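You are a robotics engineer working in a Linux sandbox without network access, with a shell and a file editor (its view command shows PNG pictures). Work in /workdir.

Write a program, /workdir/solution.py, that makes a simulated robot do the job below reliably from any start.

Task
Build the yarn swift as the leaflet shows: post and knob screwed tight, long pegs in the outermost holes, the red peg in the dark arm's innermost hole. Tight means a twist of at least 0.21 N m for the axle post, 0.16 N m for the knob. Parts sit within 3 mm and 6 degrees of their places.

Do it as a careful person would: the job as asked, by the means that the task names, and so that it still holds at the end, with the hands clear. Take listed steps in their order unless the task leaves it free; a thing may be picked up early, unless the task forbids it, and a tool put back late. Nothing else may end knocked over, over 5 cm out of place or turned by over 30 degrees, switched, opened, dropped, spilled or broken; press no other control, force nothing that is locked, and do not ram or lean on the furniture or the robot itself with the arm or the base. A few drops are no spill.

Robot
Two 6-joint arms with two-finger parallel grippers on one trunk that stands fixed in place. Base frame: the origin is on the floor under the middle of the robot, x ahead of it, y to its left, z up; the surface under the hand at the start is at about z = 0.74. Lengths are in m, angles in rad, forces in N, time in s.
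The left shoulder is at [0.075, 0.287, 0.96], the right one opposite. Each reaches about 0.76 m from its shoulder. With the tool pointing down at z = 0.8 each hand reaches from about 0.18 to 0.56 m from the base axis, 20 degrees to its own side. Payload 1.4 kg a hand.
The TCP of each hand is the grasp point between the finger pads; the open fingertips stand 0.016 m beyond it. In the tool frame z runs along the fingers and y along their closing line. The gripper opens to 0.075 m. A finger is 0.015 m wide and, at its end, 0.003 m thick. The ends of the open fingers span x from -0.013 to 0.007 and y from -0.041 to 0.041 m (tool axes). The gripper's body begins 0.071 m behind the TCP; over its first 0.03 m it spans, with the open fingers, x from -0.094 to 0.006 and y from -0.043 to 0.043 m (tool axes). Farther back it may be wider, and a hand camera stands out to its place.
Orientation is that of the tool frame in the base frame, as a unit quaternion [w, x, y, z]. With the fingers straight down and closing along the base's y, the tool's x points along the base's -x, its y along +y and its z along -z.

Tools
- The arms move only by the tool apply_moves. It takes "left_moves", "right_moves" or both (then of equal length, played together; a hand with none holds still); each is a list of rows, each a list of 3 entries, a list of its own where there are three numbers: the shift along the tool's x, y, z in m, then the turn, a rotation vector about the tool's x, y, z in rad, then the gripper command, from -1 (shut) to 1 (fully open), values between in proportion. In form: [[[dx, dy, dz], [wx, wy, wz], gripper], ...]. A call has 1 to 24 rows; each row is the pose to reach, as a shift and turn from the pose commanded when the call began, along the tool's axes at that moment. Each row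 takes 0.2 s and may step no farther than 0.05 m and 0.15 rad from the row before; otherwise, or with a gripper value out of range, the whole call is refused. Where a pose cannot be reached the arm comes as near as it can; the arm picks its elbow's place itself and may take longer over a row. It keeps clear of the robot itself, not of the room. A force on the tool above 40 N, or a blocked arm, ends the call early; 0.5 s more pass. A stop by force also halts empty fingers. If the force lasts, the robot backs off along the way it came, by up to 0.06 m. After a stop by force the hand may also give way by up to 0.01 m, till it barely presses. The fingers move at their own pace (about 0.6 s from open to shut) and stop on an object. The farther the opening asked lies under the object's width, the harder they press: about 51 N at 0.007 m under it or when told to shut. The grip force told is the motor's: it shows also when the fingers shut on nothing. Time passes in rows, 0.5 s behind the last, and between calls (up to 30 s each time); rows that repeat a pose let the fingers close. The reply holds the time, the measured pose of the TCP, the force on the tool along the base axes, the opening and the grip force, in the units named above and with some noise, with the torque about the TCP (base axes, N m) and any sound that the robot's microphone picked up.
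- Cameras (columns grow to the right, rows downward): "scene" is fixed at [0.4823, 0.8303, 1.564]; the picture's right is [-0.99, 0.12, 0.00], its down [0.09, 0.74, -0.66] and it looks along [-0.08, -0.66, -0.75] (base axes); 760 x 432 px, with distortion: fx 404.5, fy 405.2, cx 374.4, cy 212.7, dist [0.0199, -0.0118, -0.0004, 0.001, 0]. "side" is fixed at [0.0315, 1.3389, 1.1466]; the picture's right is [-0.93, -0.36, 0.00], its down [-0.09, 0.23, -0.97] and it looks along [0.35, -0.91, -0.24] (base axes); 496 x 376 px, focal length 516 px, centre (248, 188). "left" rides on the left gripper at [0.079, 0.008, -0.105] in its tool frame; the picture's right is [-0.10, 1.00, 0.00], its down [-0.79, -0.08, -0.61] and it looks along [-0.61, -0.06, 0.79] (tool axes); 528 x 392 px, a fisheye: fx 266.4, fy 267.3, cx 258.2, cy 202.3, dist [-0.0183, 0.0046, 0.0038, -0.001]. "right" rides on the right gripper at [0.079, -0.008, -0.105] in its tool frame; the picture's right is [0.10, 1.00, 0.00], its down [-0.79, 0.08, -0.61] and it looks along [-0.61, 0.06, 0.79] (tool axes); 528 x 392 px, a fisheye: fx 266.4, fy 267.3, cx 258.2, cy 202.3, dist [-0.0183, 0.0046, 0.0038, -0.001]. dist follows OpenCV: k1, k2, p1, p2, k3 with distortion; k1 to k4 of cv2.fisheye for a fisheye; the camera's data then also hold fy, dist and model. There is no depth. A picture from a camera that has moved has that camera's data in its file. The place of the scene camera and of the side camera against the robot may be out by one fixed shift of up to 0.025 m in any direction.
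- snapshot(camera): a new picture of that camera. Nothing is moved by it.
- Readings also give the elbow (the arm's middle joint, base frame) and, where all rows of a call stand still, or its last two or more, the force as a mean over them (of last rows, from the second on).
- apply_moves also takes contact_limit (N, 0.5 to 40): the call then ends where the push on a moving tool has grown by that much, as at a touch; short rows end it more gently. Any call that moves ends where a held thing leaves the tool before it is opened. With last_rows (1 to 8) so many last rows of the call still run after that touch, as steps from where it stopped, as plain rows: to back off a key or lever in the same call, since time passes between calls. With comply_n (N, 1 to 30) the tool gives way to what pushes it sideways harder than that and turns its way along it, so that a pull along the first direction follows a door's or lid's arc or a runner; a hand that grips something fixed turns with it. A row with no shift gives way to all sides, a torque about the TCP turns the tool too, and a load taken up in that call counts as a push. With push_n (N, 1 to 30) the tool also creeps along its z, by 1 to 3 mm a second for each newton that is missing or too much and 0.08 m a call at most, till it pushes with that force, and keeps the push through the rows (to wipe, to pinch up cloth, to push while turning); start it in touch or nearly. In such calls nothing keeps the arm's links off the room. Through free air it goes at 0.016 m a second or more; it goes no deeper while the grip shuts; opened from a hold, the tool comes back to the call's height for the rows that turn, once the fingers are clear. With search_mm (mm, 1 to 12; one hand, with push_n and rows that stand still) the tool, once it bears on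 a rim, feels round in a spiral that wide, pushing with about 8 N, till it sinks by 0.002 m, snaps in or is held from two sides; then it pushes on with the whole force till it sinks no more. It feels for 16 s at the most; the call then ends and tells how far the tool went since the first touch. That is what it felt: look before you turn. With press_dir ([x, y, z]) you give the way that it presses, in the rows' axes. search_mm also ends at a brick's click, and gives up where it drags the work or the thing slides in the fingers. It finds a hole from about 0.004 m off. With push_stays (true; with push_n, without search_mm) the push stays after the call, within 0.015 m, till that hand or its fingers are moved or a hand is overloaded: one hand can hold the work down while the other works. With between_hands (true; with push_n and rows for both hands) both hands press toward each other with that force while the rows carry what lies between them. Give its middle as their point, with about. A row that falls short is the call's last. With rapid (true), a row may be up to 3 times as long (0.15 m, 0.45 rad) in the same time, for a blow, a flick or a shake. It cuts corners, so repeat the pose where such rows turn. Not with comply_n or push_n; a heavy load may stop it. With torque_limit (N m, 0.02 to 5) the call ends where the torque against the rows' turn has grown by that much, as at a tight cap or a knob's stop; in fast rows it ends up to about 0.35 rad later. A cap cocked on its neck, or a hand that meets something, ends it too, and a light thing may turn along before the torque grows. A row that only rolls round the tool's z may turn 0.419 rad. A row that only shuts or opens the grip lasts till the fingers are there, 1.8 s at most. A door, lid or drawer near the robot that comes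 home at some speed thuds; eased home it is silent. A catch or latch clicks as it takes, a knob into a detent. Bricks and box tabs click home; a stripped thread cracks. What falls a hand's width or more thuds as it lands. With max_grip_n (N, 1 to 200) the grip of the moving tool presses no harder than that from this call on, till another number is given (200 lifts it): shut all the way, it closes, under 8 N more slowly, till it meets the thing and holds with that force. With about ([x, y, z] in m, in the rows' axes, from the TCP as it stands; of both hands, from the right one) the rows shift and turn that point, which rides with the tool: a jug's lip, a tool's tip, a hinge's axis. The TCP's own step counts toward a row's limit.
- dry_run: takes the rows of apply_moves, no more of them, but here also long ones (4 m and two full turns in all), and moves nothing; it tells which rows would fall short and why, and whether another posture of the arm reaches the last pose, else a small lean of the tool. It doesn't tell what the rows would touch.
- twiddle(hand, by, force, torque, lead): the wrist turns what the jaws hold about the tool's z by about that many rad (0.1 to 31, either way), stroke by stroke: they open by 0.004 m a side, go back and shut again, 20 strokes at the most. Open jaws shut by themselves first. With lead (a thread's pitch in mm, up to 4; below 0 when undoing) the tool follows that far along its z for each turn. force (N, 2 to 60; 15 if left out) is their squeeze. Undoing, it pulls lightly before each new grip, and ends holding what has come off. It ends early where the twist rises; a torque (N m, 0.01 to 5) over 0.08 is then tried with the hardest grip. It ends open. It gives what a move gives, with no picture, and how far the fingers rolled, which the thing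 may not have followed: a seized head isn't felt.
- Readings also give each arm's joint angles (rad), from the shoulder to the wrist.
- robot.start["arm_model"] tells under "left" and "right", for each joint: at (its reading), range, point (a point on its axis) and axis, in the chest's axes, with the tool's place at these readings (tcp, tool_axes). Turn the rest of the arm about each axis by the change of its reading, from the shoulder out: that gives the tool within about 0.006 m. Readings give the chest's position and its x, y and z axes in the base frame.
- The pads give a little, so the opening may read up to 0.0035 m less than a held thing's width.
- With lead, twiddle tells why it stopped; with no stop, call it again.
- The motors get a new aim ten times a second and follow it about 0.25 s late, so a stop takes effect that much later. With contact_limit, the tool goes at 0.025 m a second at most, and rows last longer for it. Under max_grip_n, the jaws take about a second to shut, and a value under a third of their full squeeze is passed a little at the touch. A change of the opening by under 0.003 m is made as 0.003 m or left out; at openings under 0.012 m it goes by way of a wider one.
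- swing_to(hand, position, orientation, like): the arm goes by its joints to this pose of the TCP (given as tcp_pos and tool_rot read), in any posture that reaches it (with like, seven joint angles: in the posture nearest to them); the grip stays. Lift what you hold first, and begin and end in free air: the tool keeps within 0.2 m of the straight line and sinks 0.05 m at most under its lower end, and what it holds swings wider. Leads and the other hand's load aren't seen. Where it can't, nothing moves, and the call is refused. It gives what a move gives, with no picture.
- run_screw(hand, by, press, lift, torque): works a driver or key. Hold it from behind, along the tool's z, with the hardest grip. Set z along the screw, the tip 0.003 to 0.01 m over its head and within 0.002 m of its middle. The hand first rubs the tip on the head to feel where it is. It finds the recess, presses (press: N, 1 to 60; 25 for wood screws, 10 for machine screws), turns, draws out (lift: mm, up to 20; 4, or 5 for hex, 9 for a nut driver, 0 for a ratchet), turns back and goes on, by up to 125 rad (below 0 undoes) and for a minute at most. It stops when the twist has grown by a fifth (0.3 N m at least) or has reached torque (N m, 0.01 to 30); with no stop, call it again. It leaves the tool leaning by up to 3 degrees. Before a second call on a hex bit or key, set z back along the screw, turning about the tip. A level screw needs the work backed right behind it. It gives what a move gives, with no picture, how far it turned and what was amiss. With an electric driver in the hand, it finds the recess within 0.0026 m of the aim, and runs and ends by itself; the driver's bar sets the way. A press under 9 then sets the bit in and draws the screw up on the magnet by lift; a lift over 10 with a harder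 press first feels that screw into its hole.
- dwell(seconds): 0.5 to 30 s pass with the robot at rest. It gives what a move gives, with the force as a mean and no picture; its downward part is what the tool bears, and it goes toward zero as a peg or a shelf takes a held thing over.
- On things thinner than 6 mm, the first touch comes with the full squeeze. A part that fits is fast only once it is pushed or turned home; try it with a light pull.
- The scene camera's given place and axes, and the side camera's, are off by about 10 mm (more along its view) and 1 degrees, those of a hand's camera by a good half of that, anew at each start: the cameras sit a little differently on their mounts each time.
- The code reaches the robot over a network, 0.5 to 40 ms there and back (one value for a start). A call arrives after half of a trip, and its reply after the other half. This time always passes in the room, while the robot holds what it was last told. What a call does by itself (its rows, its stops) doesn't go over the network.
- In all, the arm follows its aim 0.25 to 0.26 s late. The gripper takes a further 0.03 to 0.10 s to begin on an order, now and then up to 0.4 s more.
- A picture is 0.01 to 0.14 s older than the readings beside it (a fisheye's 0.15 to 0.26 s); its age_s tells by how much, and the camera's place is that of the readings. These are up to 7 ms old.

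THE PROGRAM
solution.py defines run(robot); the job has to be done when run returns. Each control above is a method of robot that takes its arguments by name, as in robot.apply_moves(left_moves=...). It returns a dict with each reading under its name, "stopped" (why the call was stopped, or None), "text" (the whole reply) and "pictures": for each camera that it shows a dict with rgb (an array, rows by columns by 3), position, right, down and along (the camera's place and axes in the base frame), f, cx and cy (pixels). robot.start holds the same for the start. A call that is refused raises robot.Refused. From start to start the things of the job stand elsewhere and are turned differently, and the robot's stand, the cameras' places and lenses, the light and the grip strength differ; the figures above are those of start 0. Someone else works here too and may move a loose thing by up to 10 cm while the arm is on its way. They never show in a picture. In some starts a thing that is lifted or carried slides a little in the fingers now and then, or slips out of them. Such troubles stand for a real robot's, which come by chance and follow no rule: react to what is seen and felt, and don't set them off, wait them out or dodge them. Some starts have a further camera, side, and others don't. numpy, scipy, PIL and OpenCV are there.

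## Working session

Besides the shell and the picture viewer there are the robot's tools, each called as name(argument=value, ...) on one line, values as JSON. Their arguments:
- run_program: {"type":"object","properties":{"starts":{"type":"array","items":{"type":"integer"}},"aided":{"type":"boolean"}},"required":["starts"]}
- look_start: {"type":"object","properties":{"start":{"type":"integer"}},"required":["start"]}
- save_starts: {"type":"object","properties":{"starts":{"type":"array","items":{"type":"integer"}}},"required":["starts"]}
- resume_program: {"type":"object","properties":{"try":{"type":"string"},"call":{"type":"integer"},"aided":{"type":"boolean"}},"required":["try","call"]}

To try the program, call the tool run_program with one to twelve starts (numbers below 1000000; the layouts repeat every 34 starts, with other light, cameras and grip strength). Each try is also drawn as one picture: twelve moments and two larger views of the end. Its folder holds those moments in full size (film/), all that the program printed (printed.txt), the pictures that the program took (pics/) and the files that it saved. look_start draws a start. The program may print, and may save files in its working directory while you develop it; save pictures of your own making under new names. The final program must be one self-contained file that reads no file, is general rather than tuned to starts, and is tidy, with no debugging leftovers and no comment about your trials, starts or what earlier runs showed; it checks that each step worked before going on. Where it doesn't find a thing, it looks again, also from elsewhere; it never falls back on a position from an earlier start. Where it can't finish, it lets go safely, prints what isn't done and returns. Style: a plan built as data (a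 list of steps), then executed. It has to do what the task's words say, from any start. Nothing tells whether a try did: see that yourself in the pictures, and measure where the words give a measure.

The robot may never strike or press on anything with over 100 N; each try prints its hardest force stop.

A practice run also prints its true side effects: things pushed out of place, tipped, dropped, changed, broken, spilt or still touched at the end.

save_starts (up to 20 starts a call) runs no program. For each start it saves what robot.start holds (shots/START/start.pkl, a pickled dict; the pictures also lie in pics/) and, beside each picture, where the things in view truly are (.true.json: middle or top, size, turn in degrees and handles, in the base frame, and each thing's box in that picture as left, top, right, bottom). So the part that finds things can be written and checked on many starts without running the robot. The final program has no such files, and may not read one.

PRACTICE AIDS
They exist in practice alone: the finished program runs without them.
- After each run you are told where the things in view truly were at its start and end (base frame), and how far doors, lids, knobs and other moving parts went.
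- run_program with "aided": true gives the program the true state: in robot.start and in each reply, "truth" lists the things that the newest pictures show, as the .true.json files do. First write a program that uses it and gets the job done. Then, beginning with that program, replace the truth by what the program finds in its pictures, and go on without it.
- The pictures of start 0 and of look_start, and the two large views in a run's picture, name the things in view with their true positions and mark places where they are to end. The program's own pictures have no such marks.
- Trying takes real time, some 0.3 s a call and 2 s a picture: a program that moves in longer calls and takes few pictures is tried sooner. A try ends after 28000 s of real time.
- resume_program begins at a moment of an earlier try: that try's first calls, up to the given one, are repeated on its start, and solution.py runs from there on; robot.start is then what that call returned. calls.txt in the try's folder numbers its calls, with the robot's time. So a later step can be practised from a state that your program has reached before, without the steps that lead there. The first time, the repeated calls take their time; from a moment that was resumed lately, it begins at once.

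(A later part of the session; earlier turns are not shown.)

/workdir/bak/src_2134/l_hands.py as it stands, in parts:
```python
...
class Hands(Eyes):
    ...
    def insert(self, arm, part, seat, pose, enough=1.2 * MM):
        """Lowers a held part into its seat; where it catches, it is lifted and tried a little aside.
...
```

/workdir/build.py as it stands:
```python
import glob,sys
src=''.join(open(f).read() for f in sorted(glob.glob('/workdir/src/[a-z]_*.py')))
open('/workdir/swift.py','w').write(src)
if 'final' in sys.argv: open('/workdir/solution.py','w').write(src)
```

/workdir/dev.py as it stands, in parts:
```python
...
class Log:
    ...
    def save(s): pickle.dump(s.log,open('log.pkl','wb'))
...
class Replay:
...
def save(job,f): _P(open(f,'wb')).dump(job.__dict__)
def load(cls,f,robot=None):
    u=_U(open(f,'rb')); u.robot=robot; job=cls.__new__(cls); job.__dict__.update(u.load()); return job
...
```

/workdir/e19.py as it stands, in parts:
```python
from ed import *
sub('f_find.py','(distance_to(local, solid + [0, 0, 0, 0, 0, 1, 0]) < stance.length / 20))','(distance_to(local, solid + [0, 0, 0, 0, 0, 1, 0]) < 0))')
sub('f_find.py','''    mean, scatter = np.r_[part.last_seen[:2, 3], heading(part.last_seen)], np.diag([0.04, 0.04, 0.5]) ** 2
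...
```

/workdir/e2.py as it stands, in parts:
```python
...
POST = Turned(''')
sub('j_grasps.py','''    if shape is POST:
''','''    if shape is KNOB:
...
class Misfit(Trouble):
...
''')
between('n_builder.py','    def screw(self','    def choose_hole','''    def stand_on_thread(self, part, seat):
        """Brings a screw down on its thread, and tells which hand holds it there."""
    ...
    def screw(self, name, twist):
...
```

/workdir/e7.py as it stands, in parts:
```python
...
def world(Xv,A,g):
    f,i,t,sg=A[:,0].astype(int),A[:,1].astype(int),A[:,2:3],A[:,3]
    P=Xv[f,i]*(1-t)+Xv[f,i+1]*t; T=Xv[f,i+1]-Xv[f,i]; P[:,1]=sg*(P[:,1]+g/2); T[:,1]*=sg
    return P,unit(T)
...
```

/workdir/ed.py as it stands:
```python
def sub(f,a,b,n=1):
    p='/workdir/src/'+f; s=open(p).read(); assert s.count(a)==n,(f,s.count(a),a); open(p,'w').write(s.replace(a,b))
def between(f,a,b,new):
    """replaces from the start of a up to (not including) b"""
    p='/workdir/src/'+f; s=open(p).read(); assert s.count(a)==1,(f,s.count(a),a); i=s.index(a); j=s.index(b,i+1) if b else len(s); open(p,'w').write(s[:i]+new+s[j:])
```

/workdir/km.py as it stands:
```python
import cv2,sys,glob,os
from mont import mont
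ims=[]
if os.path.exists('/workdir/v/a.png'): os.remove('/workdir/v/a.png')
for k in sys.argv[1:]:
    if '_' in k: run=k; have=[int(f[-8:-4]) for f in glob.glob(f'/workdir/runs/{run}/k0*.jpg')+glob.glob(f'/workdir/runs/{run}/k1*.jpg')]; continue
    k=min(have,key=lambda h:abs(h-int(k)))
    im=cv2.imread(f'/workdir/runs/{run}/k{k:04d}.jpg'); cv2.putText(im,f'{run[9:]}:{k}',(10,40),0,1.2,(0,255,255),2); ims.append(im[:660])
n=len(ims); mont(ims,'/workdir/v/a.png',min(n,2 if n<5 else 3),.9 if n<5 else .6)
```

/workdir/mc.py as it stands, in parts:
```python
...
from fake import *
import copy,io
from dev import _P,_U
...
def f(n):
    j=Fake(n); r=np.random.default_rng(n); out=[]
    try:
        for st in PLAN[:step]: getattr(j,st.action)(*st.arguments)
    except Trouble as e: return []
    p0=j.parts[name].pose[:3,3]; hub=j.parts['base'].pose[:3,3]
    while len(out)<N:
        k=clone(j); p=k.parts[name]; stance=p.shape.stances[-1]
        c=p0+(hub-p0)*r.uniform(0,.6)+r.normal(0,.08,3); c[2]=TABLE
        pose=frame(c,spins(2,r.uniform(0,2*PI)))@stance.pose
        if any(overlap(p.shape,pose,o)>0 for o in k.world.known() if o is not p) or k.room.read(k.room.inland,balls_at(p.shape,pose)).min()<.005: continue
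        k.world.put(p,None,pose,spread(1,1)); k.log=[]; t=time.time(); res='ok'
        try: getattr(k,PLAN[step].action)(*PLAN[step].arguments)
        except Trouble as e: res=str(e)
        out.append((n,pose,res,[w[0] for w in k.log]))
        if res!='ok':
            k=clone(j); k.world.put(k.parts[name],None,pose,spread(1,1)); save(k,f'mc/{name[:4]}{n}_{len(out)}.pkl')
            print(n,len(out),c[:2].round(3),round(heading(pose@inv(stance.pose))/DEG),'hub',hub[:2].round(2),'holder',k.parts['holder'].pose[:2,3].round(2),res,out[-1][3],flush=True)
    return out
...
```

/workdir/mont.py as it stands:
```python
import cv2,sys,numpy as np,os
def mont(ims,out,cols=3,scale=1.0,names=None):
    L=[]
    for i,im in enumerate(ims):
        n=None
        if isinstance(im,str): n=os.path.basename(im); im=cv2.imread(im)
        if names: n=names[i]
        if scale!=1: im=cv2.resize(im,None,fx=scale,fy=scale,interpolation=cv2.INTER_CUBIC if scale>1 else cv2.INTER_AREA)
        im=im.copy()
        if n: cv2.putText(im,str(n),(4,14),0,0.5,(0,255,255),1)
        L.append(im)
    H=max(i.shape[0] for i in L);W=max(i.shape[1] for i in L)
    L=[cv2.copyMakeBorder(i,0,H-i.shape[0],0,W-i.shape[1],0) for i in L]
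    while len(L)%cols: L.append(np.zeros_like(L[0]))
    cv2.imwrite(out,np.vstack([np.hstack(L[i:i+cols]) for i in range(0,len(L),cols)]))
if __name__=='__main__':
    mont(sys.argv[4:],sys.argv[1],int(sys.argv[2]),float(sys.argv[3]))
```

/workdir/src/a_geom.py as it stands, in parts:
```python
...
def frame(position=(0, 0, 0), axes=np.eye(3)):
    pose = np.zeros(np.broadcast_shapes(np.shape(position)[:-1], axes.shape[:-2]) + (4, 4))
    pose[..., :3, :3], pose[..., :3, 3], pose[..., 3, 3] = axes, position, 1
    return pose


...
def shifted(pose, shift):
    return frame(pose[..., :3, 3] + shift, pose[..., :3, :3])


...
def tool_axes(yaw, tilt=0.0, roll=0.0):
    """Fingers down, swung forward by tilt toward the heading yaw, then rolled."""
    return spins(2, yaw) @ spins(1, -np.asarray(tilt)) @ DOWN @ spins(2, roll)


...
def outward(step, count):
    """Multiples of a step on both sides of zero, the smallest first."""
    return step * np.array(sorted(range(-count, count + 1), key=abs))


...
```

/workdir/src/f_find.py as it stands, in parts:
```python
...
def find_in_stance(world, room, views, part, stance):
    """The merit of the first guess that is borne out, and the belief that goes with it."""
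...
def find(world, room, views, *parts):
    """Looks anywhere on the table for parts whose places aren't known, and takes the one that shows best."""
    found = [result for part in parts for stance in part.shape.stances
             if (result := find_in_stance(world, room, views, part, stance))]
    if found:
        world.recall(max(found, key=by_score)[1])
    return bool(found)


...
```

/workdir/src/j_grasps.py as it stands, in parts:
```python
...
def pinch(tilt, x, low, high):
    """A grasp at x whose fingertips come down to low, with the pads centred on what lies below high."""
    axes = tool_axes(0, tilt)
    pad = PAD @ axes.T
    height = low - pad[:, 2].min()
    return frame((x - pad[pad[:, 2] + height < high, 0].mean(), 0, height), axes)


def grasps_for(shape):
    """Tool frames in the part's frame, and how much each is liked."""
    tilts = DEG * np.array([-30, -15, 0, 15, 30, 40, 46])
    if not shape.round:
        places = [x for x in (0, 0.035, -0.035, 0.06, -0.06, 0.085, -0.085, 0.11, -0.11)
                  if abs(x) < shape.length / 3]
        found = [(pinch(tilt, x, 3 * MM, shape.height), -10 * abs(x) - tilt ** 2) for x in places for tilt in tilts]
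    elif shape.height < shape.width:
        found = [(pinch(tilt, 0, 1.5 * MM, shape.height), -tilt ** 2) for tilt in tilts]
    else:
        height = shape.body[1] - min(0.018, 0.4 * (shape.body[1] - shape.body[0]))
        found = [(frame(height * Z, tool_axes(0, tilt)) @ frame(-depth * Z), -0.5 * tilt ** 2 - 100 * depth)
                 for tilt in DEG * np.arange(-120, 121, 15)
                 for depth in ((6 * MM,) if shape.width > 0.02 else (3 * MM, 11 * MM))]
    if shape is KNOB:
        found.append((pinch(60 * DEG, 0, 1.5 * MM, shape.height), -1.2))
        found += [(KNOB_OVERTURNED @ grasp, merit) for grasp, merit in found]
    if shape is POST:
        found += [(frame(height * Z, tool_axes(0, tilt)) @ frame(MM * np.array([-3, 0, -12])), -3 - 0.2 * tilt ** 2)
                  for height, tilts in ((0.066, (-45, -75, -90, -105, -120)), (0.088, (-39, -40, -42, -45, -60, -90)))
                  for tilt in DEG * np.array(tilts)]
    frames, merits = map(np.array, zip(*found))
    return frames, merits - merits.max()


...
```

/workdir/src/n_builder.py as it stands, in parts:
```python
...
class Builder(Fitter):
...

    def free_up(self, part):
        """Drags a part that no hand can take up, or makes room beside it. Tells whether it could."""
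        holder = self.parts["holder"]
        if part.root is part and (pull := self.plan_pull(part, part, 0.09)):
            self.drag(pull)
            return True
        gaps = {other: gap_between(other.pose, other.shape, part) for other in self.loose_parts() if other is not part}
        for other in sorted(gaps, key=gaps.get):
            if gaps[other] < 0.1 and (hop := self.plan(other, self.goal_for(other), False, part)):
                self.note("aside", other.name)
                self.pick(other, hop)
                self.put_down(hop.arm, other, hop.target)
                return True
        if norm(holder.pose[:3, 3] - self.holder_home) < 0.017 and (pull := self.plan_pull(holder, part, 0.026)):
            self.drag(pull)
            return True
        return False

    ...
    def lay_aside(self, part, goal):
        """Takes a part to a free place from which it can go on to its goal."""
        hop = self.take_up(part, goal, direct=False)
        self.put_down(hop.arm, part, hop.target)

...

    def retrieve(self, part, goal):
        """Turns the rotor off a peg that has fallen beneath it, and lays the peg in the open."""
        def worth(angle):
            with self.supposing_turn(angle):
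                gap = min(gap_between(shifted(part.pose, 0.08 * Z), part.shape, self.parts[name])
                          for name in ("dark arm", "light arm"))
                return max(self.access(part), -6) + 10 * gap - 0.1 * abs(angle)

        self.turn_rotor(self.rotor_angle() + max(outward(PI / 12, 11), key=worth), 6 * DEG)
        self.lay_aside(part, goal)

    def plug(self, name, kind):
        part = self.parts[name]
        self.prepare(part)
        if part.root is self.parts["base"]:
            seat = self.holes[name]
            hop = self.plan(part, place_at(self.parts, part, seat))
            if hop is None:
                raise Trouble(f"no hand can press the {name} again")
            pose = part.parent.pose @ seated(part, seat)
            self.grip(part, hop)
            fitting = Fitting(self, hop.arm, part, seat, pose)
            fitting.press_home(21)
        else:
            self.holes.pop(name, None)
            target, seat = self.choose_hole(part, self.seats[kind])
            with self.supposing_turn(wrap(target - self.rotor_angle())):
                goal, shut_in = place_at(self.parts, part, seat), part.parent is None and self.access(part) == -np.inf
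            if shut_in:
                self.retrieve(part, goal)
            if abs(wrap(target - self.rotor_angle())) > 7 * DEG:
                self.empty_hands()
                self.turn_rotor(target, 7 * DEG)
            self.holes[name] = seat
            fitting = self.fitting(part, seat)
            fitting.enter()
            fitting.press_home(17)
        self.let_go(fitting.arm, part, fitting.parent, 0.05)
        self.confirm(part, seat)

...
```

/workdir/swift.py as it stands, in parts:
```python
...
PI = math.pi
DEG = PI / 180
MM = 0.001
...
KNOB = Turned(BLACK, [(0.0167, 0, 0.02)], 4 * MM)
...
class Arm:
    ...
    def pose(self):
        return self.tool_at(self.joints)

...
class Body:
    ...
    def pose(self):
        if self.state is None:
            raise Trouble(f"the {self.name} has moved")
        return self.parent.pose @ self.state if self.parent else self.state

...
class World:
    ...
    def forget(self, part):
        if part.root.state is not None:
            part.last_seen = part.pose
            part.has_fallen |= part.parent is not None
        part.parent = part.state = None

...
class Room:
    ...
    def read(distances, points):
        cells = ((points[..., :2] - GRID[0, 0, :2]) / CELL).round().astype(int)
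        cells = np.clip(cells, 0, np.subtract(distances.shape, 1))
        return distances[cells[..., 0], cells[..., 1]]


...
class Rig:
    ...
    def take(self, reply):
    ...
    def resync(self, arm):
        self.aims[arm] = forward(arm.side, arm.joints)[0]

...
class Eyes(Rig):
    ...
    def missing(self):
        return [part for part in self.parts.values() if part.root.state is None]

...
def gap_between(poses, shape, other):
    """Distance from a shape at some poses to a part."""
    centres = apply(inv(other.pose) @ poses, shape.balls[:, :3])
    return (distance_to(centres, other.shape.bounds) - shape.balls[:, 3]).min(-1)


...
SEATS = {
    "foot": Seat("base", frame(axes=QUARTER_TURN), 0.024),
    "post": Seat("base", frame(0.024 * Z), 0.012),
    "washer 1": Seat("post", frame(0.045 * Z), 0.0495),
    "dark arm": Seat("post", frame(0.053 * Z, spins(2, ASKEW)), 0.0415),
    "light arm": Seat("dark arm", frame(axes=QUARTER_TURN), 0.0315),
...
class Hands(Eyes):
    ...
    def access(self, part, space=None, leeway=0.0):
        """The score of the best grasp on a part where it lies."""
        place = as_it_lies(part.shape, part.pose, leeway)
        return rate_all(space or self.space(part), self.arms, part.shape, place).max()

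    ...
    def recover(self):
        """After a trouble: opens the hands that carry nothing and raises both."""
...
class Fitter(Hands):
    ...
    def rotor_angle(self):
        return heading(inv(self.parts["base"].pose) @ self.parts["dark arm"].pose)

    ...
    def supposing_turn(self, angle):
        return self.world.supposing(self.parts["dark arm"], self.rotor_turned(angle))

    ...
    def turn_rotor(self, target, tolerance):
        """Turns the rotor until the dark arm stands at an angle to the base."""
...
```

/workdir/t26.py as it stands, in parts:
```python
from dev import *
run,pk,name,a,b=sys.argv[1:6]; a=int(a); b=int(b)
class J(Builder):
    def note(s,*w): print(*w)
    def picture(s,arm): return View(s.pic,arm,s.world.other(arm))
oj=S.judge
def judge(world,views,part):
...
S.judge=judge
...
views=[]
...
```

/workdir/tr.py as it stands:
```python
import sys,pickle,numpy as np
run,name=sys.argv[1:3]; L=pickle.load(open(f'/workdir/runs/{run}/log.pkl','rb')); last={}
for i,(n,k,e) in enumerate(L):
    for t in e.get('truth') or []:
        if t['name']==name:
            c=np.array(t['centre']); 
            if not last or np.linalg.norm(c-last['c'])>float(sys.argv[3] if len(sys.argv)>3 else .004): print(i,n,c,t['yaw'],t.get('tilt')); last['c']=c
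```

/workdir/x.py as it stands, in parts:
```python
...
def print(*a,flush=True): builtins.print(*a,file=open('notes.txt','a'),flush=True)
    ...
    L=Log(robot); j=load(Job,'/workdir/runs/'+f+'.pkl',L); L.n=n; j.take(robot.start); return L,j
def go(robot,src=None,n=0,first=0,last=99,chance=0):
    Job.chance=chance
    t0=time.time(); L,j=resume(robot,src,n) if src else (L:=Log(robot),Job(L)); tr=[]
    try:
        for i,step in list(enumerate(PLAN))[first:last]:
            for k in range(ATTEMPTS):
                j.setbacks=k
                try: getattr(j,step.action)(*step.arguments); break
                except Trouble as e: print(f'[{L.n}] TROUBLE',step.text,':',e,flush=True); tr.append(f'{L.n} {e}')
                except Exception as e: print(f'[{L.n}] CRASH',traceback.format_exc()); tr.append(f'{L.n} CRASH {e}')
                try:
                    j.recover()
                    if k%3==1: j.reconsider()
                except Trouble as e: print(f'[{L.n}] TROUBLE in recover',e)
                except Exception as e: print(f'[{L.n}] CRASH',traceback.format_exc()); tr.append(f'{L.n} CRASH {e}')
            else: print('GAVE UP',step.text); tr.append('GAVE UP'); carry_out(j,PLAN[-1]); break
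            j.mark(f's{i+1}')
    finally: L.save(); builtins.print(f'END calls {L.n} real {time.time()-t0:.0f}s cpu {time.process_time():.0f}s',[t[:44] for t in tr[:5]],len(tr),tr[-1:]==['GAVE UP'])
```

```bash
cd /workdir; export OMP_NUM_THREADS=1; echo "Body.has_fallen=False; Builder.setbacks=0" >> dev.py; (python3 t26.py 035_start103 s10 knob 349 383 | cut -c1-220) ; python3 t26.py 035_start107 s10 knob 562 580 | cut -c1-220;  python3 t26.py 035_start107 s10 knob 580 597 | cut -c1-220; python3 t26.py 035_start107 s10 knob 334 341 | cut -c1-220
```

```text
1 0.1s ['knob'] [([0.493, 0.34, 0.756], 2.0, 90)]
2 0.1s ['knob'] [([0.493, 0.34, 0.756], 2.0, 90)]
   judge knob [0.227 0.255 0.74 ] 0 0 False -13 [[0.21, 15.68]]
   judge knob [0.256 0.243 0.74 ] 0 0 False -8 [[0.31, 17.45]]
   judge knob [0.155 0.17  0.74 ] 0 0 False -10 [[0.0, 6.47]]
   judge knob [0.247 0.241 0.757] 4 90 False -7 [[0.42, 16.31]]
   judge knob [0.272 0.241 0.757] -5 90 False -6 [[0.21, 16.65]]
   judge knob [0.212 0.25  0.757] 98 90 False -6 [[0.12, 6.22]]
   judge knob [0.212 0.267 0.757] -101 90 False -4 [[0.22, 10.43]]
   judge knob [0.158 0.165 0.757] -120 90 False -9 [[0.3, 11.99]]
   judge knob [0.17  0.184 0.757] -97 90 False -5 [[0.0, 9.4]]
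   judge knob [0.251 0.268 0.757] 114 90 False -5 [[0.24, 15.11]]
   judge knob [0.261 0.267 0.757] -63 90 False -2 [[0.25, 6.13]]
   judge knob [0.849 0.293 0.739] -60 3 False 2 [[0.34, 14.29], [0.49, 11.07], [0.62, 10.87]]
   judge knob [0.849 0.293 0.738] -60 5 False 3 [[0.38, 14.28], [0.47, 11.07], [0.58, 10.86]]
   judge knob [0.412 0.213 0.856] -146 92 False -12 [[0.19, 21.49], [0.17, 5.88]]
   judge knob [0.412 0.213 0.857] -145 93 False -11 [[0.21, 21.5], [0.17, 5.91]]
   judge knob [0.499 0.372 0.76 ] -26 180 False 2 [[0.86, 4.97]]
   judge knob [0.499 0.372 0.76 ] -26 179 False 2 [[0.83, 4.23]]
3 3.3s ['knob'] [([0.493, 0.34, 0.756], 2.0, 90)]
   judge knob [ 0.49 -0.33  0.74] 0 0 False -2 [[0.56, 8.43]]
   judge knob [0.147 0.182 0.757] 162 90 False -8 [[0.3, 12.89]]
   judge knob [0.167 0.172 0.757] 154 90 False 2 [[0.79, 5.91]]
   judge knob [ 0.539 -0.303  0.757] -74 90 False -3 [[0.0, 2.92]]
   judge knob [ 0.532 -0.328  0.757] 108 90 False -3 [[0.47, 4.29]]
   judge knob [0.177 0.222 0.757] -176 90 False -7 [[0.26, 13.16]]
   judge knob [0.2   0.221 0.757] -4 90 False -2 [[0.37, 6.1]]
   judge knob [ 0.482 -0.306  0.757] 109 90 False -1 [[0.58, 7.18]]
   judge knob [ 0.475 -0.332  0.757] -95 90 False -3 [[0.48, 5.1]]
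   judge knob [0.549 0.132 0.836] -45 1 False -5 [[0.58, 19.96], [0.43, 16.1]]
   judge knob [0.549 0.132 0.836] -45 2 False -1 [[0.55, 19.96], [0.5, 16.12]]
   judge knob [0.213 0.237 0.853] 89 123 False -16 [[0.45, 24.13], [0.03, 19.4]]
   judge knob [0.213 0.237 0.853] 89 123 False -15 [[0.41, 24.15], [0.0, 19.39]]
   judge knob [0.5   0.372 0.76 ] 68 180 False 0 [[0.75, 2.76]]
   judge knob [0.499 0.372 0.76 ] 67 179 False 1 [[0.75, 2.76]]
4 3.5s ['knob'] [([0.493, 0.34, 0.756], 2.0, 90)]
   judge knob [ 0.478 -0.337  0.74 ] 0 0 False -2 [[0.53, 8.93]]
   judge knob [0.147 0.182 0.757] 156 90 False -8 [[0.3, 12.87]]
   judge knob [0.168 0.172 0.757] 154 90 False 1 [[0.72, 6.52]]
   judge knob [ 0.482 -0.306  0.757] 110 90 False -4 [[0.63, 7.18], [0.0, 4.25]]
   judge knob [ 0.476 -0.334  0.757] 108 90 False -3 [[0.51, 5.41]]
   judge knob [0.208 0.21  0.757] -104 90 False -3 [[0.19, 10.92]]
   judge knob [0.211 0.224 0.757] 75 90 False -5 [[0.39, 18.73]]
   judge knob [0.255 0.257 0.757] 2 90 False -7 [[0.24, 9.52], [0.13, 11.76]]
   judge knob [0.278 0.257 0.757] -1 90 False -11 [[0.76, 6.81], [0.12, 15.5]]
   judge knob [0.487 0.322 0.751] -123 34 False -1 [[0.85, 3.62], [0.56, 10.61]]
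   judge knob [0.487 0.322 0.751] -123 33 False -1 [[0.85, 3.63], [0.56, 10.61]]
   judge knob [0.485 0.359 0.757] 134 91 False 1 [[0.48, 10.33]]
   judge knob [0.485 0.359 0.757] 134 91 False 1 [[0.49, 10.34]]
   judge knob [0.506 0.369 0.76 ] 74 180 False 0 [[0.74, 2.79], [0.63, 10.24]]
   judge knob [0.506 0.369 0.76 ] 74 180 False 0 [[0.74, 2.8], [0.63, 10.25]]
5 3.7s ['knob'] [([0.493, 0.34, 0.756], 2.0, 90)]
   judge knob [0.147 0.182 0.757] 155 90 False -8 [[0.3, 12.87]]
   judge knob [0.168 0.172 0.757] 154 90 False 1 [[0.72, 6.52]]
   judge knob [0.208 0.212 0.757] -107 90 False 2 [[0.36, 8.84], [1.0, 4.91]]
   judge knob [0.211 0.224 0.757] 74 90 False -4 [[0.35, 18.73]]
   judge knob [0.254 0.256 0.757] -171 90 False -8 [[0.34, 10.32], [0.12, 12.48]]
   judge knob [0.277 0.257 0.757] -1 90 False -7 [[0.27, 6.81], [0.12, 15.5]]
   judge knob [ 0.25  -0.036  0.757] 175 90 False -17 [[0.44, 16.94], [0.0, 13.75], [0.26, 11.63]]
   judge knob [ 0.27  -0.029  0.757] 0 90 False -21 [[0.0, 6.84], [0.05, 13.81], [0.0, 11.93]]
   judge knob [0.393 0.132 0.738] -100 1 False -30 [[0.28, 3.87], [0.36, 15.31]]
   judge knob [0.393 0.132 0.738] -100 1 False -29 [[0.28, 3.86], [0.43, 15.32]]
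   judge knob [0.486 0.368 0.757] -44 90 False -11 [[0.48, 10.38]]
   judge knob [0.486 0.368 0.757] -46 90 False -12 [[0.43, 10.37]]
   judge knob [0.571 0.11  0.859] 37 179 False -31 [[0.5, 17.09], [0.39, 18.44], [0.35, 14.11]]
   judge knob [0.572 0.11  0.859] 37 179 False -41 [[0.48, 17.57], [0.39, 18.41], [0.42, 13.54]]
6 3.9s ['knob'] [([0.493, 0.34, 0.756], 2.0, 90)]
   judge knob [0.147 0.182 0.757] 157 90 False -8 [[0.3, 12.88]]
   judge knob [0.167 0.172 0.757] 154 90 False 1 [[0.72, 6.52]]
   judge knob [ 0.25  -0.19   0.757] 175 90 False -4 [[0.25, 13.11], [0.31, 9.39]]
   judge knob [ 0.27  -0.19   0.757] -73 90 False -12 [[0.0, 13.34], [0.0, 9.51]]
   judge knob [ 0.251 -0.014  0.757] 176 90 False -18 [[0.48, 14.71], [0.0, 14.13], [0.26, 12.03]]
   judge knob [ 0.274 -0.014  0.757] 3 90 False -18 [[0.61, 7.16], [0.07, 14.04], [0.0, 12.24]]
   judge knob [0.177 0.222 0.757] -176 90 False -8 [[0.28, 13.17]]
   judge knob [0.2   0.221 0.757] -4 90 False -2 [[0.37, 6.1]]
   judge knob [0.849 0.292 0.738] 29 2 False 4 [[0.42, 13.94], [0.49, 11.06], [0.6, 10.61]]
   judge knob [0.849 0.293 0.738] 29 3 False 6 [[0.35, 13.95], [0.5, 11.07], [0.54, 10.62]]
   judge knob [0.487 0.367 0.757] -42 90 False -8 [[0.39, 6.49], [0.39, 10.38]]
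   judge knob [0.487 0.367 0.757] -42 90 False -7 [[0.39, 6.49], [0.42, 10.39]]
   judge knob [0.447 0.334 0.856] 39 179 False -14 [[0.3, 15.54], [0.0, 17.77], [0.16, 4.82]]
   judge knob [0.447 0.334 0.856] 39 179 False -14 [[0.31, 15.54], [0.0, 17.78], [0.28, 4.81]]
7 4.3s ['knob'] [([0.493, 0.34, 0.756], 2.0, 90)]
   judge knob [ 0.256 -0.178  0.74 ] 0 0 False -26 [[0.47, 17.55], [0.12, 14.2], [0.19, 10.02]]
   judge knob [ 0.249 -0.176  0.757] -178 90 False -8 [[0.51, 17.73], [0.26, 13.46], [0.32, 9.61]]
   judge knob [ 0.268 -0.176  0.757] 2 90 False -15 [[0.43, 17.74], [0.0, 13.67], [0.0, 9.7]]
   judge knob [ 0.249 -0.144  0.757] -176 90 False -12 [[0.36, 17.34], [0.25, 14.29], [0.27, 9.3]]
   judge knob [ 0.279 -0.149  0.757] -6 90 False -48 [[0.37, 17.51], [0.0, 14.15], [0.0, 8.68]]
   judge knob [0.147 0.182 0.757] 158 90 False -8 [[0.3, 12.89]]
   judge knob [0.168 0.172 0.757] 154 90 False 1 [[0.72, 6.52]]
   judge knob [ 0.249 -0.116  0.757] -177 90 False -15 [[0.28, 17.08], [0.24, 14.86], [0.16, 12.34]]
   judge knob [ 0.271 -0.108  0.757] -178 90 False -22 [[0.38, 16.99], [0.0, 15.31], [0.0, 12.46]]
   judge knob [0.504 0.351 0.744] -44 1 False 8 [[0.86, 5.18], [1.0, 4.49], [0.92, 10.44]]
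   judge knob [0.504 0.351 0.744] -44 2 False 8 [[1.0, 4.46], [1.0, 4.46], [0.9, 10.45]]
   judge knob [0.848 0.296 0.758] 91 90 False -8 [[0.26, 13.86], [0.3, 10.92], [0.38, 10.4]]
   judge knob [0.848 0.296 0.758] 91 90 False -8 [[0.26, 13.86], [0.29, 10.92], [0.38, 10.41]]
   judge knob [0.48  0.319 0.778] -77 146 False 1 [[0.87, 2.72]]
   judge knob [0.48  0.32  0.778] -77 145 False 1 [[0.87, 2.73]]
8 5.0s ['knob'] [([0.493, 0.34, 0.756], 2.0, 90)]
   judge knob [0.14  0.405 0.74 ] 0 0 False 0 []
   judge knob [ 0.255 -0.178  0.74 ] 0 0 False -26 [[0.47, 17.55], [0.19, 14.19], [0.19, 10.01]]
   judge knob [0.135 0.435 0.74 ] 0 0 False 0 []
   judge knob [ 0.25  -0.177  0.757] -178 90 False -8 [[0.62, 17.71], [0.27, 13.45], [0.3, 9.61]]
   judge knob [ 0.268 -0.177  0.757] 2 90 False -16 [[0.38, 17.73], [0.0, 13.65], [0.0, 9.69]]
   judge knob [ 0.249 -0.144  0.757] -177 90 False -12 [[0.36, 17.33], [0.25, 14.27], [0.21, 9.81]]
   judge knob [ 0.28  -0.141  0.757] -4 90 False -62 [[0.36, 17.53], [0.0, 14.33], [0.03, 11.5]]
   judge knob [ 0.249 -0.117  0.757] -177 90 False -15 [[0.29, 17.07], [0.24, 14.84], [0.12, 12.33]]
   judge knob [ 0.271 -0.109  0.757] -177 90 False -22 [[0.38, 16.98], [0.0, 15.3], [0.0, 12.45]]
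   judge knob [0.147 0.182 0.757] 157 90 False -8 [[0.3, 12.89]]
   judge knob [0.167 0.172 0.757] 154 90 False 1 [[0.72, 6.52]]
   judge knob [0.502 0.352 0.74 ] -131 1 False 3 [[0.85, 4.5]]
   judge knob [0.502 0.352 0.741] -131 1 False 3 [[0.85, 4.49]]
   judge knob [0.957 0.113 0.755] 107 90 False -7 [[0.58, 10.94], [0.23, 9.15], [0.16, 8.93]]
   judge knob [0.956 0.113 0.755] 107 91 False -7 [[0.61, 10.95], [0.16, 9.15], [0.16, 8.93]]
   judge knob [0.504 0.329 0.761] 99 180 False 0 []
   judge knob [0.504 0.329 0.761] 99 180 False 0 []
9 5.0s ['knob'] [([0.493, 0.34, 0.756], 2.0, 90)]
   judge knob [0.14  0.405 0.74 ] 0 0 False 0 []
   judge knob [ 0.255 -0.178  0.74 ] 0 0 False -30 [[0.47, 17.55], [0.19, 14.19], [0.21, 12.81]]
   judge knob [0.135 0.435 0.74 ] 0 0 False 0 []
   judge knob [ 0.25  -0.177  0.757] 180 90 False -7 [[0.61, 17.72], [0.25, 13.43], [0.25, 12.56]]
   judge knob [ 0.268 -0.177  0.757] 2 90 False -17 [[0.38, 17.73], [0.0, 13.66], [0.0, 12.63]]
   judge knob [ 0.25  -0.144  0.757] -178 90 False -15 [[0.29, 17.34], [0.2, 14.26], [0.24, 13.13]]
   judge knob [ 0.273 -0.143  0.757] -175 90 False -17 [[0.39, 17.54], [0.0, 14.32], [0.0, 13.26]]
   judge knob [ 0.25  -0.117  0.757] -179 90 False -16 [[0.29, 17.08], [0.23, 14.83], [0.24, 13.64]]
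   judge knob [ 0.272 -0.109  0.757] 2 90 False -16 [[0.38, 16.99], [0.0, 15.28], [0.25, 13.94]]
   judge knob [0.247 0.134 0.757] 1 90 False -18 [[0.27, 18.13], [0.11, 16.73], [0.27, 14.95]]
   judge knob [0.264 0.134 0.757] 5 90 False -27 [[0.24, 18.09], [0.0, 16.81], [0.1, 15.26]]
   judge knob [0.502 0.352 0.74 ] -46 1 False 3 [[0.85, 4.5]]
   judge knob [0.502 0.352 0.741] -46 1 False 3 [[0.85, 4.5]]
   judge knob [0.51  0.339 0.757] 152 90 False 2 [[0.87, 5.43]]
   judge knob [0.51  0.339 0.757] 152 90 False 1 [[0.75, 5.43]]
   judge knob [0.491 0.326 0.771] -100 146 False 0 []
   judge knob [0.491 0.326 0.771] -100 146 False 0 []
10 5.4s ['knob'] [([0.493, 0.34, 0.756], 2.0, 90)]
   judge knob [0.14 0.41 0.74] 0 0 False 0 []
   judge knob [ 0.255 -0.178  0.74 ] 0 0 False -29 [[0.49, 17.55], [0.19, 14.19], [0.12, 12.82]]
   judge knob [ 0.25  -0.176  0.757] -180 90 False -9 [[0.61, 17.74], [0.26, 13.44], [0.25, 12.51]]
   judge knob [ 0.268 -0.176  0.757] 2 90 False -17 [[0.43, 17.75], [0.0, 13.65], [0.0, 12.63]]
   judge knob [ 0.25  -0.143  0.757] -178 90 False -14 [[0.2, 17.35], [0.2, 14.27], [0.24, 13.14]]
   judge knob [ 0.28  -0.141  0.757] 174 90 False -45 [[0.36, 17.55], [0.0, 14.33], [0.0, 13.24]]
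   judge knob [0.247 0.134 0.757] 0 90 False -20 [[0.26, 18.12], [0.11, 16.74], [0.23, 15.12]]
   judge knob [0.266 0.129 0.757] 0 90 False -26 [[0.23, 18.04], [0.0, 16.85], [0.26, 15.24]]
   judge knob [ 0.25  -0.116  0.757] -179 90 False -15 [[0.38, 17.09], [0.23, 14.84], [0.24, 13.65]]
   judge knob [ 0.272 -0.108  0.757] 2 90 False -16 [[0.38, 17.0], [0.0, 15.31], [0.21, 13.85]]
   judge knob [0.223 0.231 0.828] -166 31 False -30 [[0.37, 22.13], [0.0, 15.54], [0.33, 4.81]]
   judge knob [0.223 0.231 0.829] -166 29 False -28 [[0.38, 22.14], [0.0, 15.61], [0.48, 4.34]]
   judge knob [0.51  0.339 0.757] 148 90 False 1 [[0.75, 5.41]]
   judge knob [0.51  0.339 0.757] 148 90 False 1 [[0.86, 4.73]]
   judge knob [0.481 0.321 0.777] -80 145 False 0 [[0.87, 2.82]]
   judge knob [0.481 0.321 0.777] -80 145 False 1 [[0.74, 2.83]]
11 5.7s ['knob'] [([0.493, 0.34, 0.756], 2.0, 90)]
   judge knob [0.14  0.405 0.74 ] 0 0 False 0 []
   judge knob [0.135 0.435 0.74 ] 0 0 False 0 []
   judge knob [ 0.182 -0.263  0.74 ] 0 0 False -21 [[0.31, 9.86], [0.0, 8.76], [0.0, 7.07]]
   judge knob [ 0.258 -0.177  0.74 ] 0 0 False -30 [[0.44, 16.72], [0.09, 15.64], [0.11, 14.21]]
   judge knob [ 0.178 -0.258  0.757] -61 90 False -10 [[0.43, 13.9], [0.0, 8.7], [0.0, 8.17]]
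   judge knob [ 0.182 -0.273  0.757] -64 90 False -15 [[0.24, 9.39], [0.0, 8.7], [0.0, 2.36]]
   judge knob [0.247 0.134 0.757] 0 90 False -17 [[0.28, 18.12], [0.11, 16.74], [0.23, 14.94]]
   judge knob [0.265 0.134 0.757] -1 90 False -26 [[0.15, 18.08], [0.0, 16.87], [0.18, 15.24]]
   judge knob [ 0.249 -0.176  0.757] -180 90 False -13 [[0.38, 17.73], [0.04, 16.5], [0.25, 13.43]]
   judge knob [ 0.264 -0.186  0.757] 1 90 False -16 [[0.23, 17.92], [0.0, 16.61], [0.0, 13.47]]
   judge knob [0.248 0.062 0.757] -177 90 False -8 [[0.66, 17.22], [0.15, 15.49], [0.41, 13.9]]
   judge knob [0.269 0.063 0.757] 4 90 False -14 [[0.24, 17.18], [0.21, 15.48], [0.1, 13.9]]
   judge knob [0.483 0.317 0.756] 83 34 False 0 []
   judge knob [0.483 0.317 0.756] 83 34 False 0 []
   judge knob [0.48  0.359 0.757] -39 90 False -3 []
   judge knob [0.48  0.359 0.757] -39 90 False -3 []
   judge knob [0.503 0.331 0.761] 84 180 False 0 []
   judge knob [0.503 0.331 0.761] 84 180 False 0 []
12 5.9s ['knob'] [([0.493, 0.34, 0.756], 2.0, 90)]
   judge knob [0.045 0.53  0.74 ] 0 0 False -1 []
   judge knob [0.15  0.068 0.74 ] 0 0 False -2 [[0.78, 5.34]]
   judge knob [0.15  0.065 0.757] -90 90 False 5 [[0.93, 11.46]]
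   judge knob [0.15  0.089 0.757] -92 90 False -1 [[0.39, 9.2]]
   judge knob [0.041 0.525 0.757] -84 90 False -1 []
   judge knob [0.059 0.535 0.757] -86 90 False -1 []
   judge knob [0.098 0.448 0.757] -84 90 False -1 []
   judge knob [0.112 0.462 0.757] -86 90 False -1 []
   judge knob [0.078 0.473 0.757] -84 90 False -1 []
   judge knob [0.092 0.487 0.757] -86 90 False -1 []
1 0.4s ['knob'] [([0.34, 0.005, 0.756], 51.0, 90)]
   judge knob [0.045 0.53  0.74 ] 0 0 False -1 []
   judge knob [0.041 0.525 0.757] -85 90 False -1 []
   judge knob [0.059 0.535 0.757] -87 90 False -1 []
   judge knob [0.495 0.473 0.757] 132 90 False -4 [[0.0, 7.43]]
   judge knob [0.524 0.465 0.757] -15 90 False -6 []
   judge knob [ 0.281 -0.329  0.757] -2 90 False 1 [[0.44, 4.86]]
   judge knob [ 0.308 -0.328  0.757] -179 90 False 0 [[0.55, 4.79]]
   judge knob [0.1   0.445 0.757] -85 90 False -1 []
   judge knob [0.12  0.445 0.757] -87 90 False -1 []
2 0.6s ['knob'] [([0.34, 0.005, 0.756], 51.0, 90)]
   judge knob [0.34  0.003 0.74 ] 0 0 True 5 [[0.83, 15.58], [0.65, 8.38]]
   judge knob [0.329 0.012 0.757] 142 90 True 12 [[0.96, 16.25], [0.94, 8.92]]
   judge knob [ 0.347 -0.002  0.757] -38 90 True 7 [[0.85, 16.45], [1.0, 3.13]]
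3 0.5s [] [([0.34, 0.005, 0.756], 51.0, 90)]
    [0.337 0.006 0.757] 142.24550304647133 90.00087903077154
   judge knob [ 0.344 -0.003  0.74 ] 0 0 False -13 [[0.43, 27.01]]
   judge knob [ 0.35  -0.301  0.74 ] 0 0 False -7 [[0.41, 13.16]]
   judge knob [0.338 0.011 0.757] 119 90 True 6 [[0.84, 24.6]]
   judge knob [ 0.346 -0.009  0.757] -74 90 False -5 [[0.55, 26.2]]
1 0.4s [] [([0.345, 0.002, 0.756], 29.0, 90)]
    [0.342 0.003 0.757] 119.19846980733669 90.0008000996196
   judge knob [ 0.666 -0.073  0.757] 96 90 False -18 [[0.53, 21.03]]
   judge knob [ 0.662 -0.034  0.757] 94 90 False -4 [[0.39, 21.05]]
   judge knob [0.513 0.063 0.757] 17 90 False 0 []
   judge knob [0.536 0.083 0.757] -135 90 False 4 [[1.0, 7.68]]
1 0.3s ['knob'] []
```

```bash
cd /workdir; export OMP_NUM_THREADS=1; python3 - <<'E'
from ed import *
sub('f_find.py','''    found = [result for part in parts for stance in part.shape.stances
             if (result := find_in_stance(world, room, views, part, stance))]
''','''    def stances(part):
        return KNOB.stances[:1] if part.shape is KNOB and not part.has_fallen else part.shape.stances

    found = [result for part in parts for stance in stances(part)
             if (result := find_in_stance(world, room, views, part, stance))]
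''')
E
python3 build.py; sed -i 's/stance=p.shape.stances\[-1\]/stance=p.shape.steady[int(os.environ.get("ST",-1))]/; s/^import copy,io/import copy,io,os/' mc.py; time ST=1 timeout 280 python3 mc.py 10 knob 5 0 5 10 15 20 25 | cut -c1-200;  time ST=2 timeout 280 python3 mc.py 10 knob 3 1 6 11 16 21 26 | cut -c1-200
```

```text
0 3 [0.339 0.216] -97 hub [0.4  0.15] holder [ 0.52 -0.18] no hand can take the knob there []
5 1 [ 0.53  -0.122] 0 hub [0.4  0.16] holder [ 0.42 -0.22] no hand can take the knob there ['drag', 'drag']
5 2 [ 0.438 -0.091] -37 hub [0.4  0.16] holder [ 0.42 -0.22] no hand can take the knob there []
10 1 [0.371 0.042] -175 hub [0.41 0.17] holder [ 0.34 -0.29] no hand can take the knob there []
10 2 [0.524 0.103] -16 hub [0.41 0.17] holder [ 0.34 -0.29] no hand can take the knob there []
15 2 [0.623 0.135] 7 hub [0.41 0.17] holder [ 0.54 -0.3 ] no hand can take the knob there []
24 of 30 drags 16
1 2 [0.513 0.279] 10 hub [0.39 0.15] holder [ 0.45 -0.17] no hand can take the knob there []
6 1 [ 0.72  -0.095] -117 hub [0.39 0.14] holder [ 0.44 -0.16] no hand can take the knob there ['drag', 'drag', 'drag']
16 1 [0.509 0.09 ] -136 hub [0.4  0.14] holder [ 0.51 -0.2 ] no hand can take the knob there ['drag']
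11 2 [ 0.538 -0.004] -136 hub [0.4  0.17] holder [ 0.38 -0.23] no hand can take the knob there ['drag', 'drag', 'drag']
21 2 [ 0.569 -0.436] -53 hub [0.4  0.13] holder [ 0.5  -0.25] no hand can take the knob there ['drag']
26 1 [ 0.318 -0.006] 63 hub [0.41 0.17] holder [ 0.41 -0.2 ] no hand can take the knob there []
26 2 [0.377 0.12 ] 73 hub [0.41 0.17] holder [ 0.41 -0.2 ] no hand can take the knob there ['drag']
11 of 18 drags 7
real	3m58.204s
user	7m3.378s
sys	0m0.518s

real	4m0.420s
user	7m37.335s
sys	0m0.457s
```

```bash
cd /workdir; export OMP_NUM_THREADS=1; cat > e3.py <<'E'
from ed import *
between('n_builder.py','    def retrieve(self','    def plug(self','')
sub('n_builder.py','''                self.retrieve(part, goal)
''','''                self.uncover(part)
                self.lay_aside(part, goal)
''')
sub('n_builder.py','''    def free_up(self, part):
        """Drags a part that no hand can take up, or makes room beside it. Tells whether it could."""
        holder = self.parts["holder"]
''','''    def uncover(self, part):
        """Turns the rotor off a part that has fallen beneath it. Tells whether that took a turn."""
        dark, light = self.parts["dark arm"], self.parts["light arm"]

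        def worth(angle):
            with self.supposing_turn(angle):
                gap = min(gap_between(shifted(part.pose, 0.08 * Z), part.shape, bar) for bar in (dark, light))
                return max(self.access(part), -6) + 10 * min(gap, 0.12) - 0.1 * abs(angle)

        angle = max(outward(PI / 12, 11), key=worth) if light.parent is dark else 0
        if needed := abs(angle) > 0.3:
            self.turn_rotor(self.rotor_angle() + angle, 6 * DEG)
        return needed

    def free_up(self, part):
        """Drags a part that no hand can take up, or makes room beside it. Tells whether it could."""
        holder = self.parts["holder"]
        if part.name in SEATS and part.parent is None and self.uncover(part):
            return True
''')
E
python3 e3.py; python3 build.py; (ST=1 timeout 280 python3 mc.py 10 knob 3 0 5 10 15 | cut -c1-200;  ST=2 timeout 280 python3 mc.py 10 knob 2 1 11 16 26 | cut -c1-200)
```

```text
0 3 [0.339 0.216] -97 hub [0.4  0.15] holder [ 0.52 -0.18] no hand can take the knob there ['sweep']
5 1 [ 0.53  -0.122] 0 hub [0.4  0.16] holder [ 0.42 -0.22] no hand can take the knob there ['sweep', 'drag', 'drag']
10 2 [0.524 0.103] -16 hub [0.41 0.17] holder [ 0.34 -0.29] no hand can take the knob there ['sweep']
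5 2 [ 0.438 -0.091] -37 hub [0.4  0.16] holder [ 0.42 -0.22] no hand can take the knob there []
15 2 [0.623 0.135] 7 hub [0.41 0.17] holder [ 0.54 -0.3 ] no hand can take the knob there ['sweep', 'drag', 'sweep', 'drag']
7 of 12 drags 5
16 1 [0.509 0.09 ] -136 hub [0.4  0.14] holder [ 0.51 -0.2 ] no hand can take the knob there ['drag']
26 1 [ 0.318 -0.006] 63 hub [0.41 0.17] holder [ 0.41 -0.2 ] no hand can take the knob there []
26 2 [0.377 0.12 ] 73 hub [0.41 0.17] holder [ 0.41 -0.2 ] no hand can take the knob there ['drag']
5 of 8 drags 3
```

```bash
cd /workdir; export OMP_NUM_THREADS=1; python3 - <<'E'
from ed import *
sub('j_grasps.py','''        found.append((pinch(60 * DEG, 0, 1.5 * MM, shape.height), -1.2))
''','''        found += [(frame(shape.height / 2 * Z, tool_axes(0, tilt)) @ frame(MM * np.array([2, 0, -6])), -1)
                  for tilt in DEG * np.array([-90, -75, -60, -45, 60, 75, 90])]
''')
E
python3 build.py; (ST=1 timeout 280 python3 mc.py 10 knob 3 0 5 10 15 | cut -c1-200)
```

```text
0 3 [0.339 0.216] -97 hub [0.4  0.15] holder [ 0.52 -0.18] no hand can take the knob there ['sweep']
10 2 [0.524 0.103] -16 hub [0.41 0.17] holder [ 0.34 -0.29] no hand can take the knob there ['sweep']
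10 of 12 drags 0
```

```bash
cd /workdir; python3 - <<'E'
s=open('x.py').read()
s=s.replace("def go(robot,src=None,n=0,first=0,last=99,chance=0):","def go(robot,src=None,n=0,first=0,last=99,chance=0,prep=None):")
s=s.replace("    try:\n        for i,step in","    if prep: prep(j)\n    try:\n        for i,step in")
open('x.py','w').write(s)
E
cat > solution.py <<'E'
import sys; sys.path.insert(0,'/workdir')
from x import go
def prep(j):
    k=j.parts['knob']; j.world.forget(k); k.has_fallen=True; k.last_seen[:3,3]=(.55,-.09,.82)
    for a in j.arms: j.resync(a)
    j.recover()
def run(robot): go(robot,'035_start107/s10',334,first=10,last=11,prep=prep)
E
sed -n 330,337p runs/035_start107/calls.txt | cut -c1-120
```

```text
330 762.9 s apply_moves
331 765.1 s apply_moves
332 765.1 s snapshot
333 768.7 s apply_moves
334 770.4 s apply_moves
335 771.5 s apply_moves
336 773.0 s apply_moves
337 776.1 s apply_moves
```

resume_program(try="035_start107", call=334, aided=true)

```text
start 107: the program ran to its end; ended at 807 s after 23 calls; force stops 0; side effects: none; picture: runs/036_start107/film.png
truly, at the start (base frame, m): swift base middle [0.404, 0.08, 0.758], turned -159.0 degrees; cross foot middle [0.34, -0.112, 0.752], turned 179.0 degrees; glide washer middle [0.596, 0.015, 0.744], turned 134.0 degrees; glide washer middle [0.213, -0.238, 0.744], turned 37.0 degrees; dark arm middle [0.426, 0.343, 0.75], turned -10.0 degrees; light arm middle [0.435, 0.55, 0.75], turned -25.0 degrees; long peg middle [0.362, -0.223, 0.803], turned -87.0 degrees; long peg middle [0.417, -0.22, 0.803], turned -87.0 degrees; long peg middle [0.472, -0.217, 0.803], turned -87.0 degrees; long peg middle [0.527, -0.214, 0.803], turned -87.0 degrees; short peg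 middle [0.307, -0.226, 0.779], turned -87.0 degrees; axle post middle [0.467, -0.286, 0.755], turned 0.0 degrees; knob middle [0.628, -0.123, 0.75], turned -172.0 degrees; peg holder middle [0.417, -0.22, 0.751], turned -87.0 degrees
truly, at the end (base frame, m): 
END calls 357 real 28s cpu 8s ['338 no hand can take the knob there', '342 no hand can take the knob there', '344 no hand can take the knob there', '346 no hand can take the knob there', '348 no hand can take the knob there'] 9 True
```

```bash
cd /workdir; cat runs/036_start107/notes.txt | cut -c1-200 | head -30; ls runs/036_start107 | head -30; python3 tr.py 035_start107 knob | head -12
```

```text
[338] TROUBLE screw the knob tight : no hand can take the knob there
[342] TROUBLE screw the knob tight : no hand can take the knob there
[344] TROUBLE screw the knob tight : no hand can take the knob there
[346] TROUBLE screw the knob tight : no hand can take the knob there
[348] TROUBLE screw the knob tight : no hand can take the knob there
[350] TROUBLE screw the knob tight : no hand can take the knob there
[352] TROUBLE screw the knob tight : no hand can take the knob there
[354] TROUBLE screw the knob tight : no hand can take the knob there
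GAVE UP screw the knob tight
calls.txt
film
film.png
k0338.jpg
k0342.jpg
log.pkl
notes.txt
pics
printed.txt
solution.py
0 start [ 0.628 -0.123  0.75 ] -172.0 0
331 apply_moves [ 0.625 -0.123  0.778] -173.0 1
349 apply_moves [ 0.45 -0.16  0.75] 28.0 180
350 apply_moves [ 0.446 -0.162  0.783] 28.0 179
352 apply_moves [ 0.289 -0.08   0.79 ] -17.0 180
354 apply_moves [ 0.288 -0.076  0.767] -17.0 180
355 apply_moves [ 0.285 -0.078  0.75 ] -17.0 180
367 apply_moves [ 0.283 -0.075  0.783] -17.0 179
369 apply_moves [0.394 0.16  0.903] 30.0 180
370 apply_moves [0.393 0.16  0.897] 30.0 180
372 apply_moves [0.395 0.16  0.886] 30.0 180
373 apply_moves [0.394 0.16  0.878] 30.0 180
```

```bash
cd /workdir; export OMP_NUM_THREADS=1; cat > t31.py <<'E'
from dev import *
class Stop(BaseException): pass
class J(Builder):
    def note(s,*w): print(*w)
    def free_up(s,p):
        print(p.pose, p.parent, s.access(p), s.missing()); save(s,'tmp.pkl'); raise Stop
R=Replay('runs/036_start107'); j=load(J,'runs/035_start107/s10.pkl',R); j.take(R.start)
k=j.parts['knob']; j.world.forget(k); k.has_fallen=True; k.last_seen[:3,3]=(.55,-.09,.82)
for a in j.arms: j.resync(a)
j.recover()
try: j.screw('knob',.31)
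except Stop: pass
for a in j.arms: print(a.pose[:3,3])
E
python3 t31.py; python3 km.py 036_start107 338 342
```

```text
[[ 0.    -0.996 -0.094  0.664]
 [-0.    -0.094  0.996 -0.064]
 [-1.    -0.    -0.     0.757]
 [ 0.     0.     0.     1.   ]] None -inf []
[0.252 0.458 0.998]
[ 0.549 -0.093  0.906]
```

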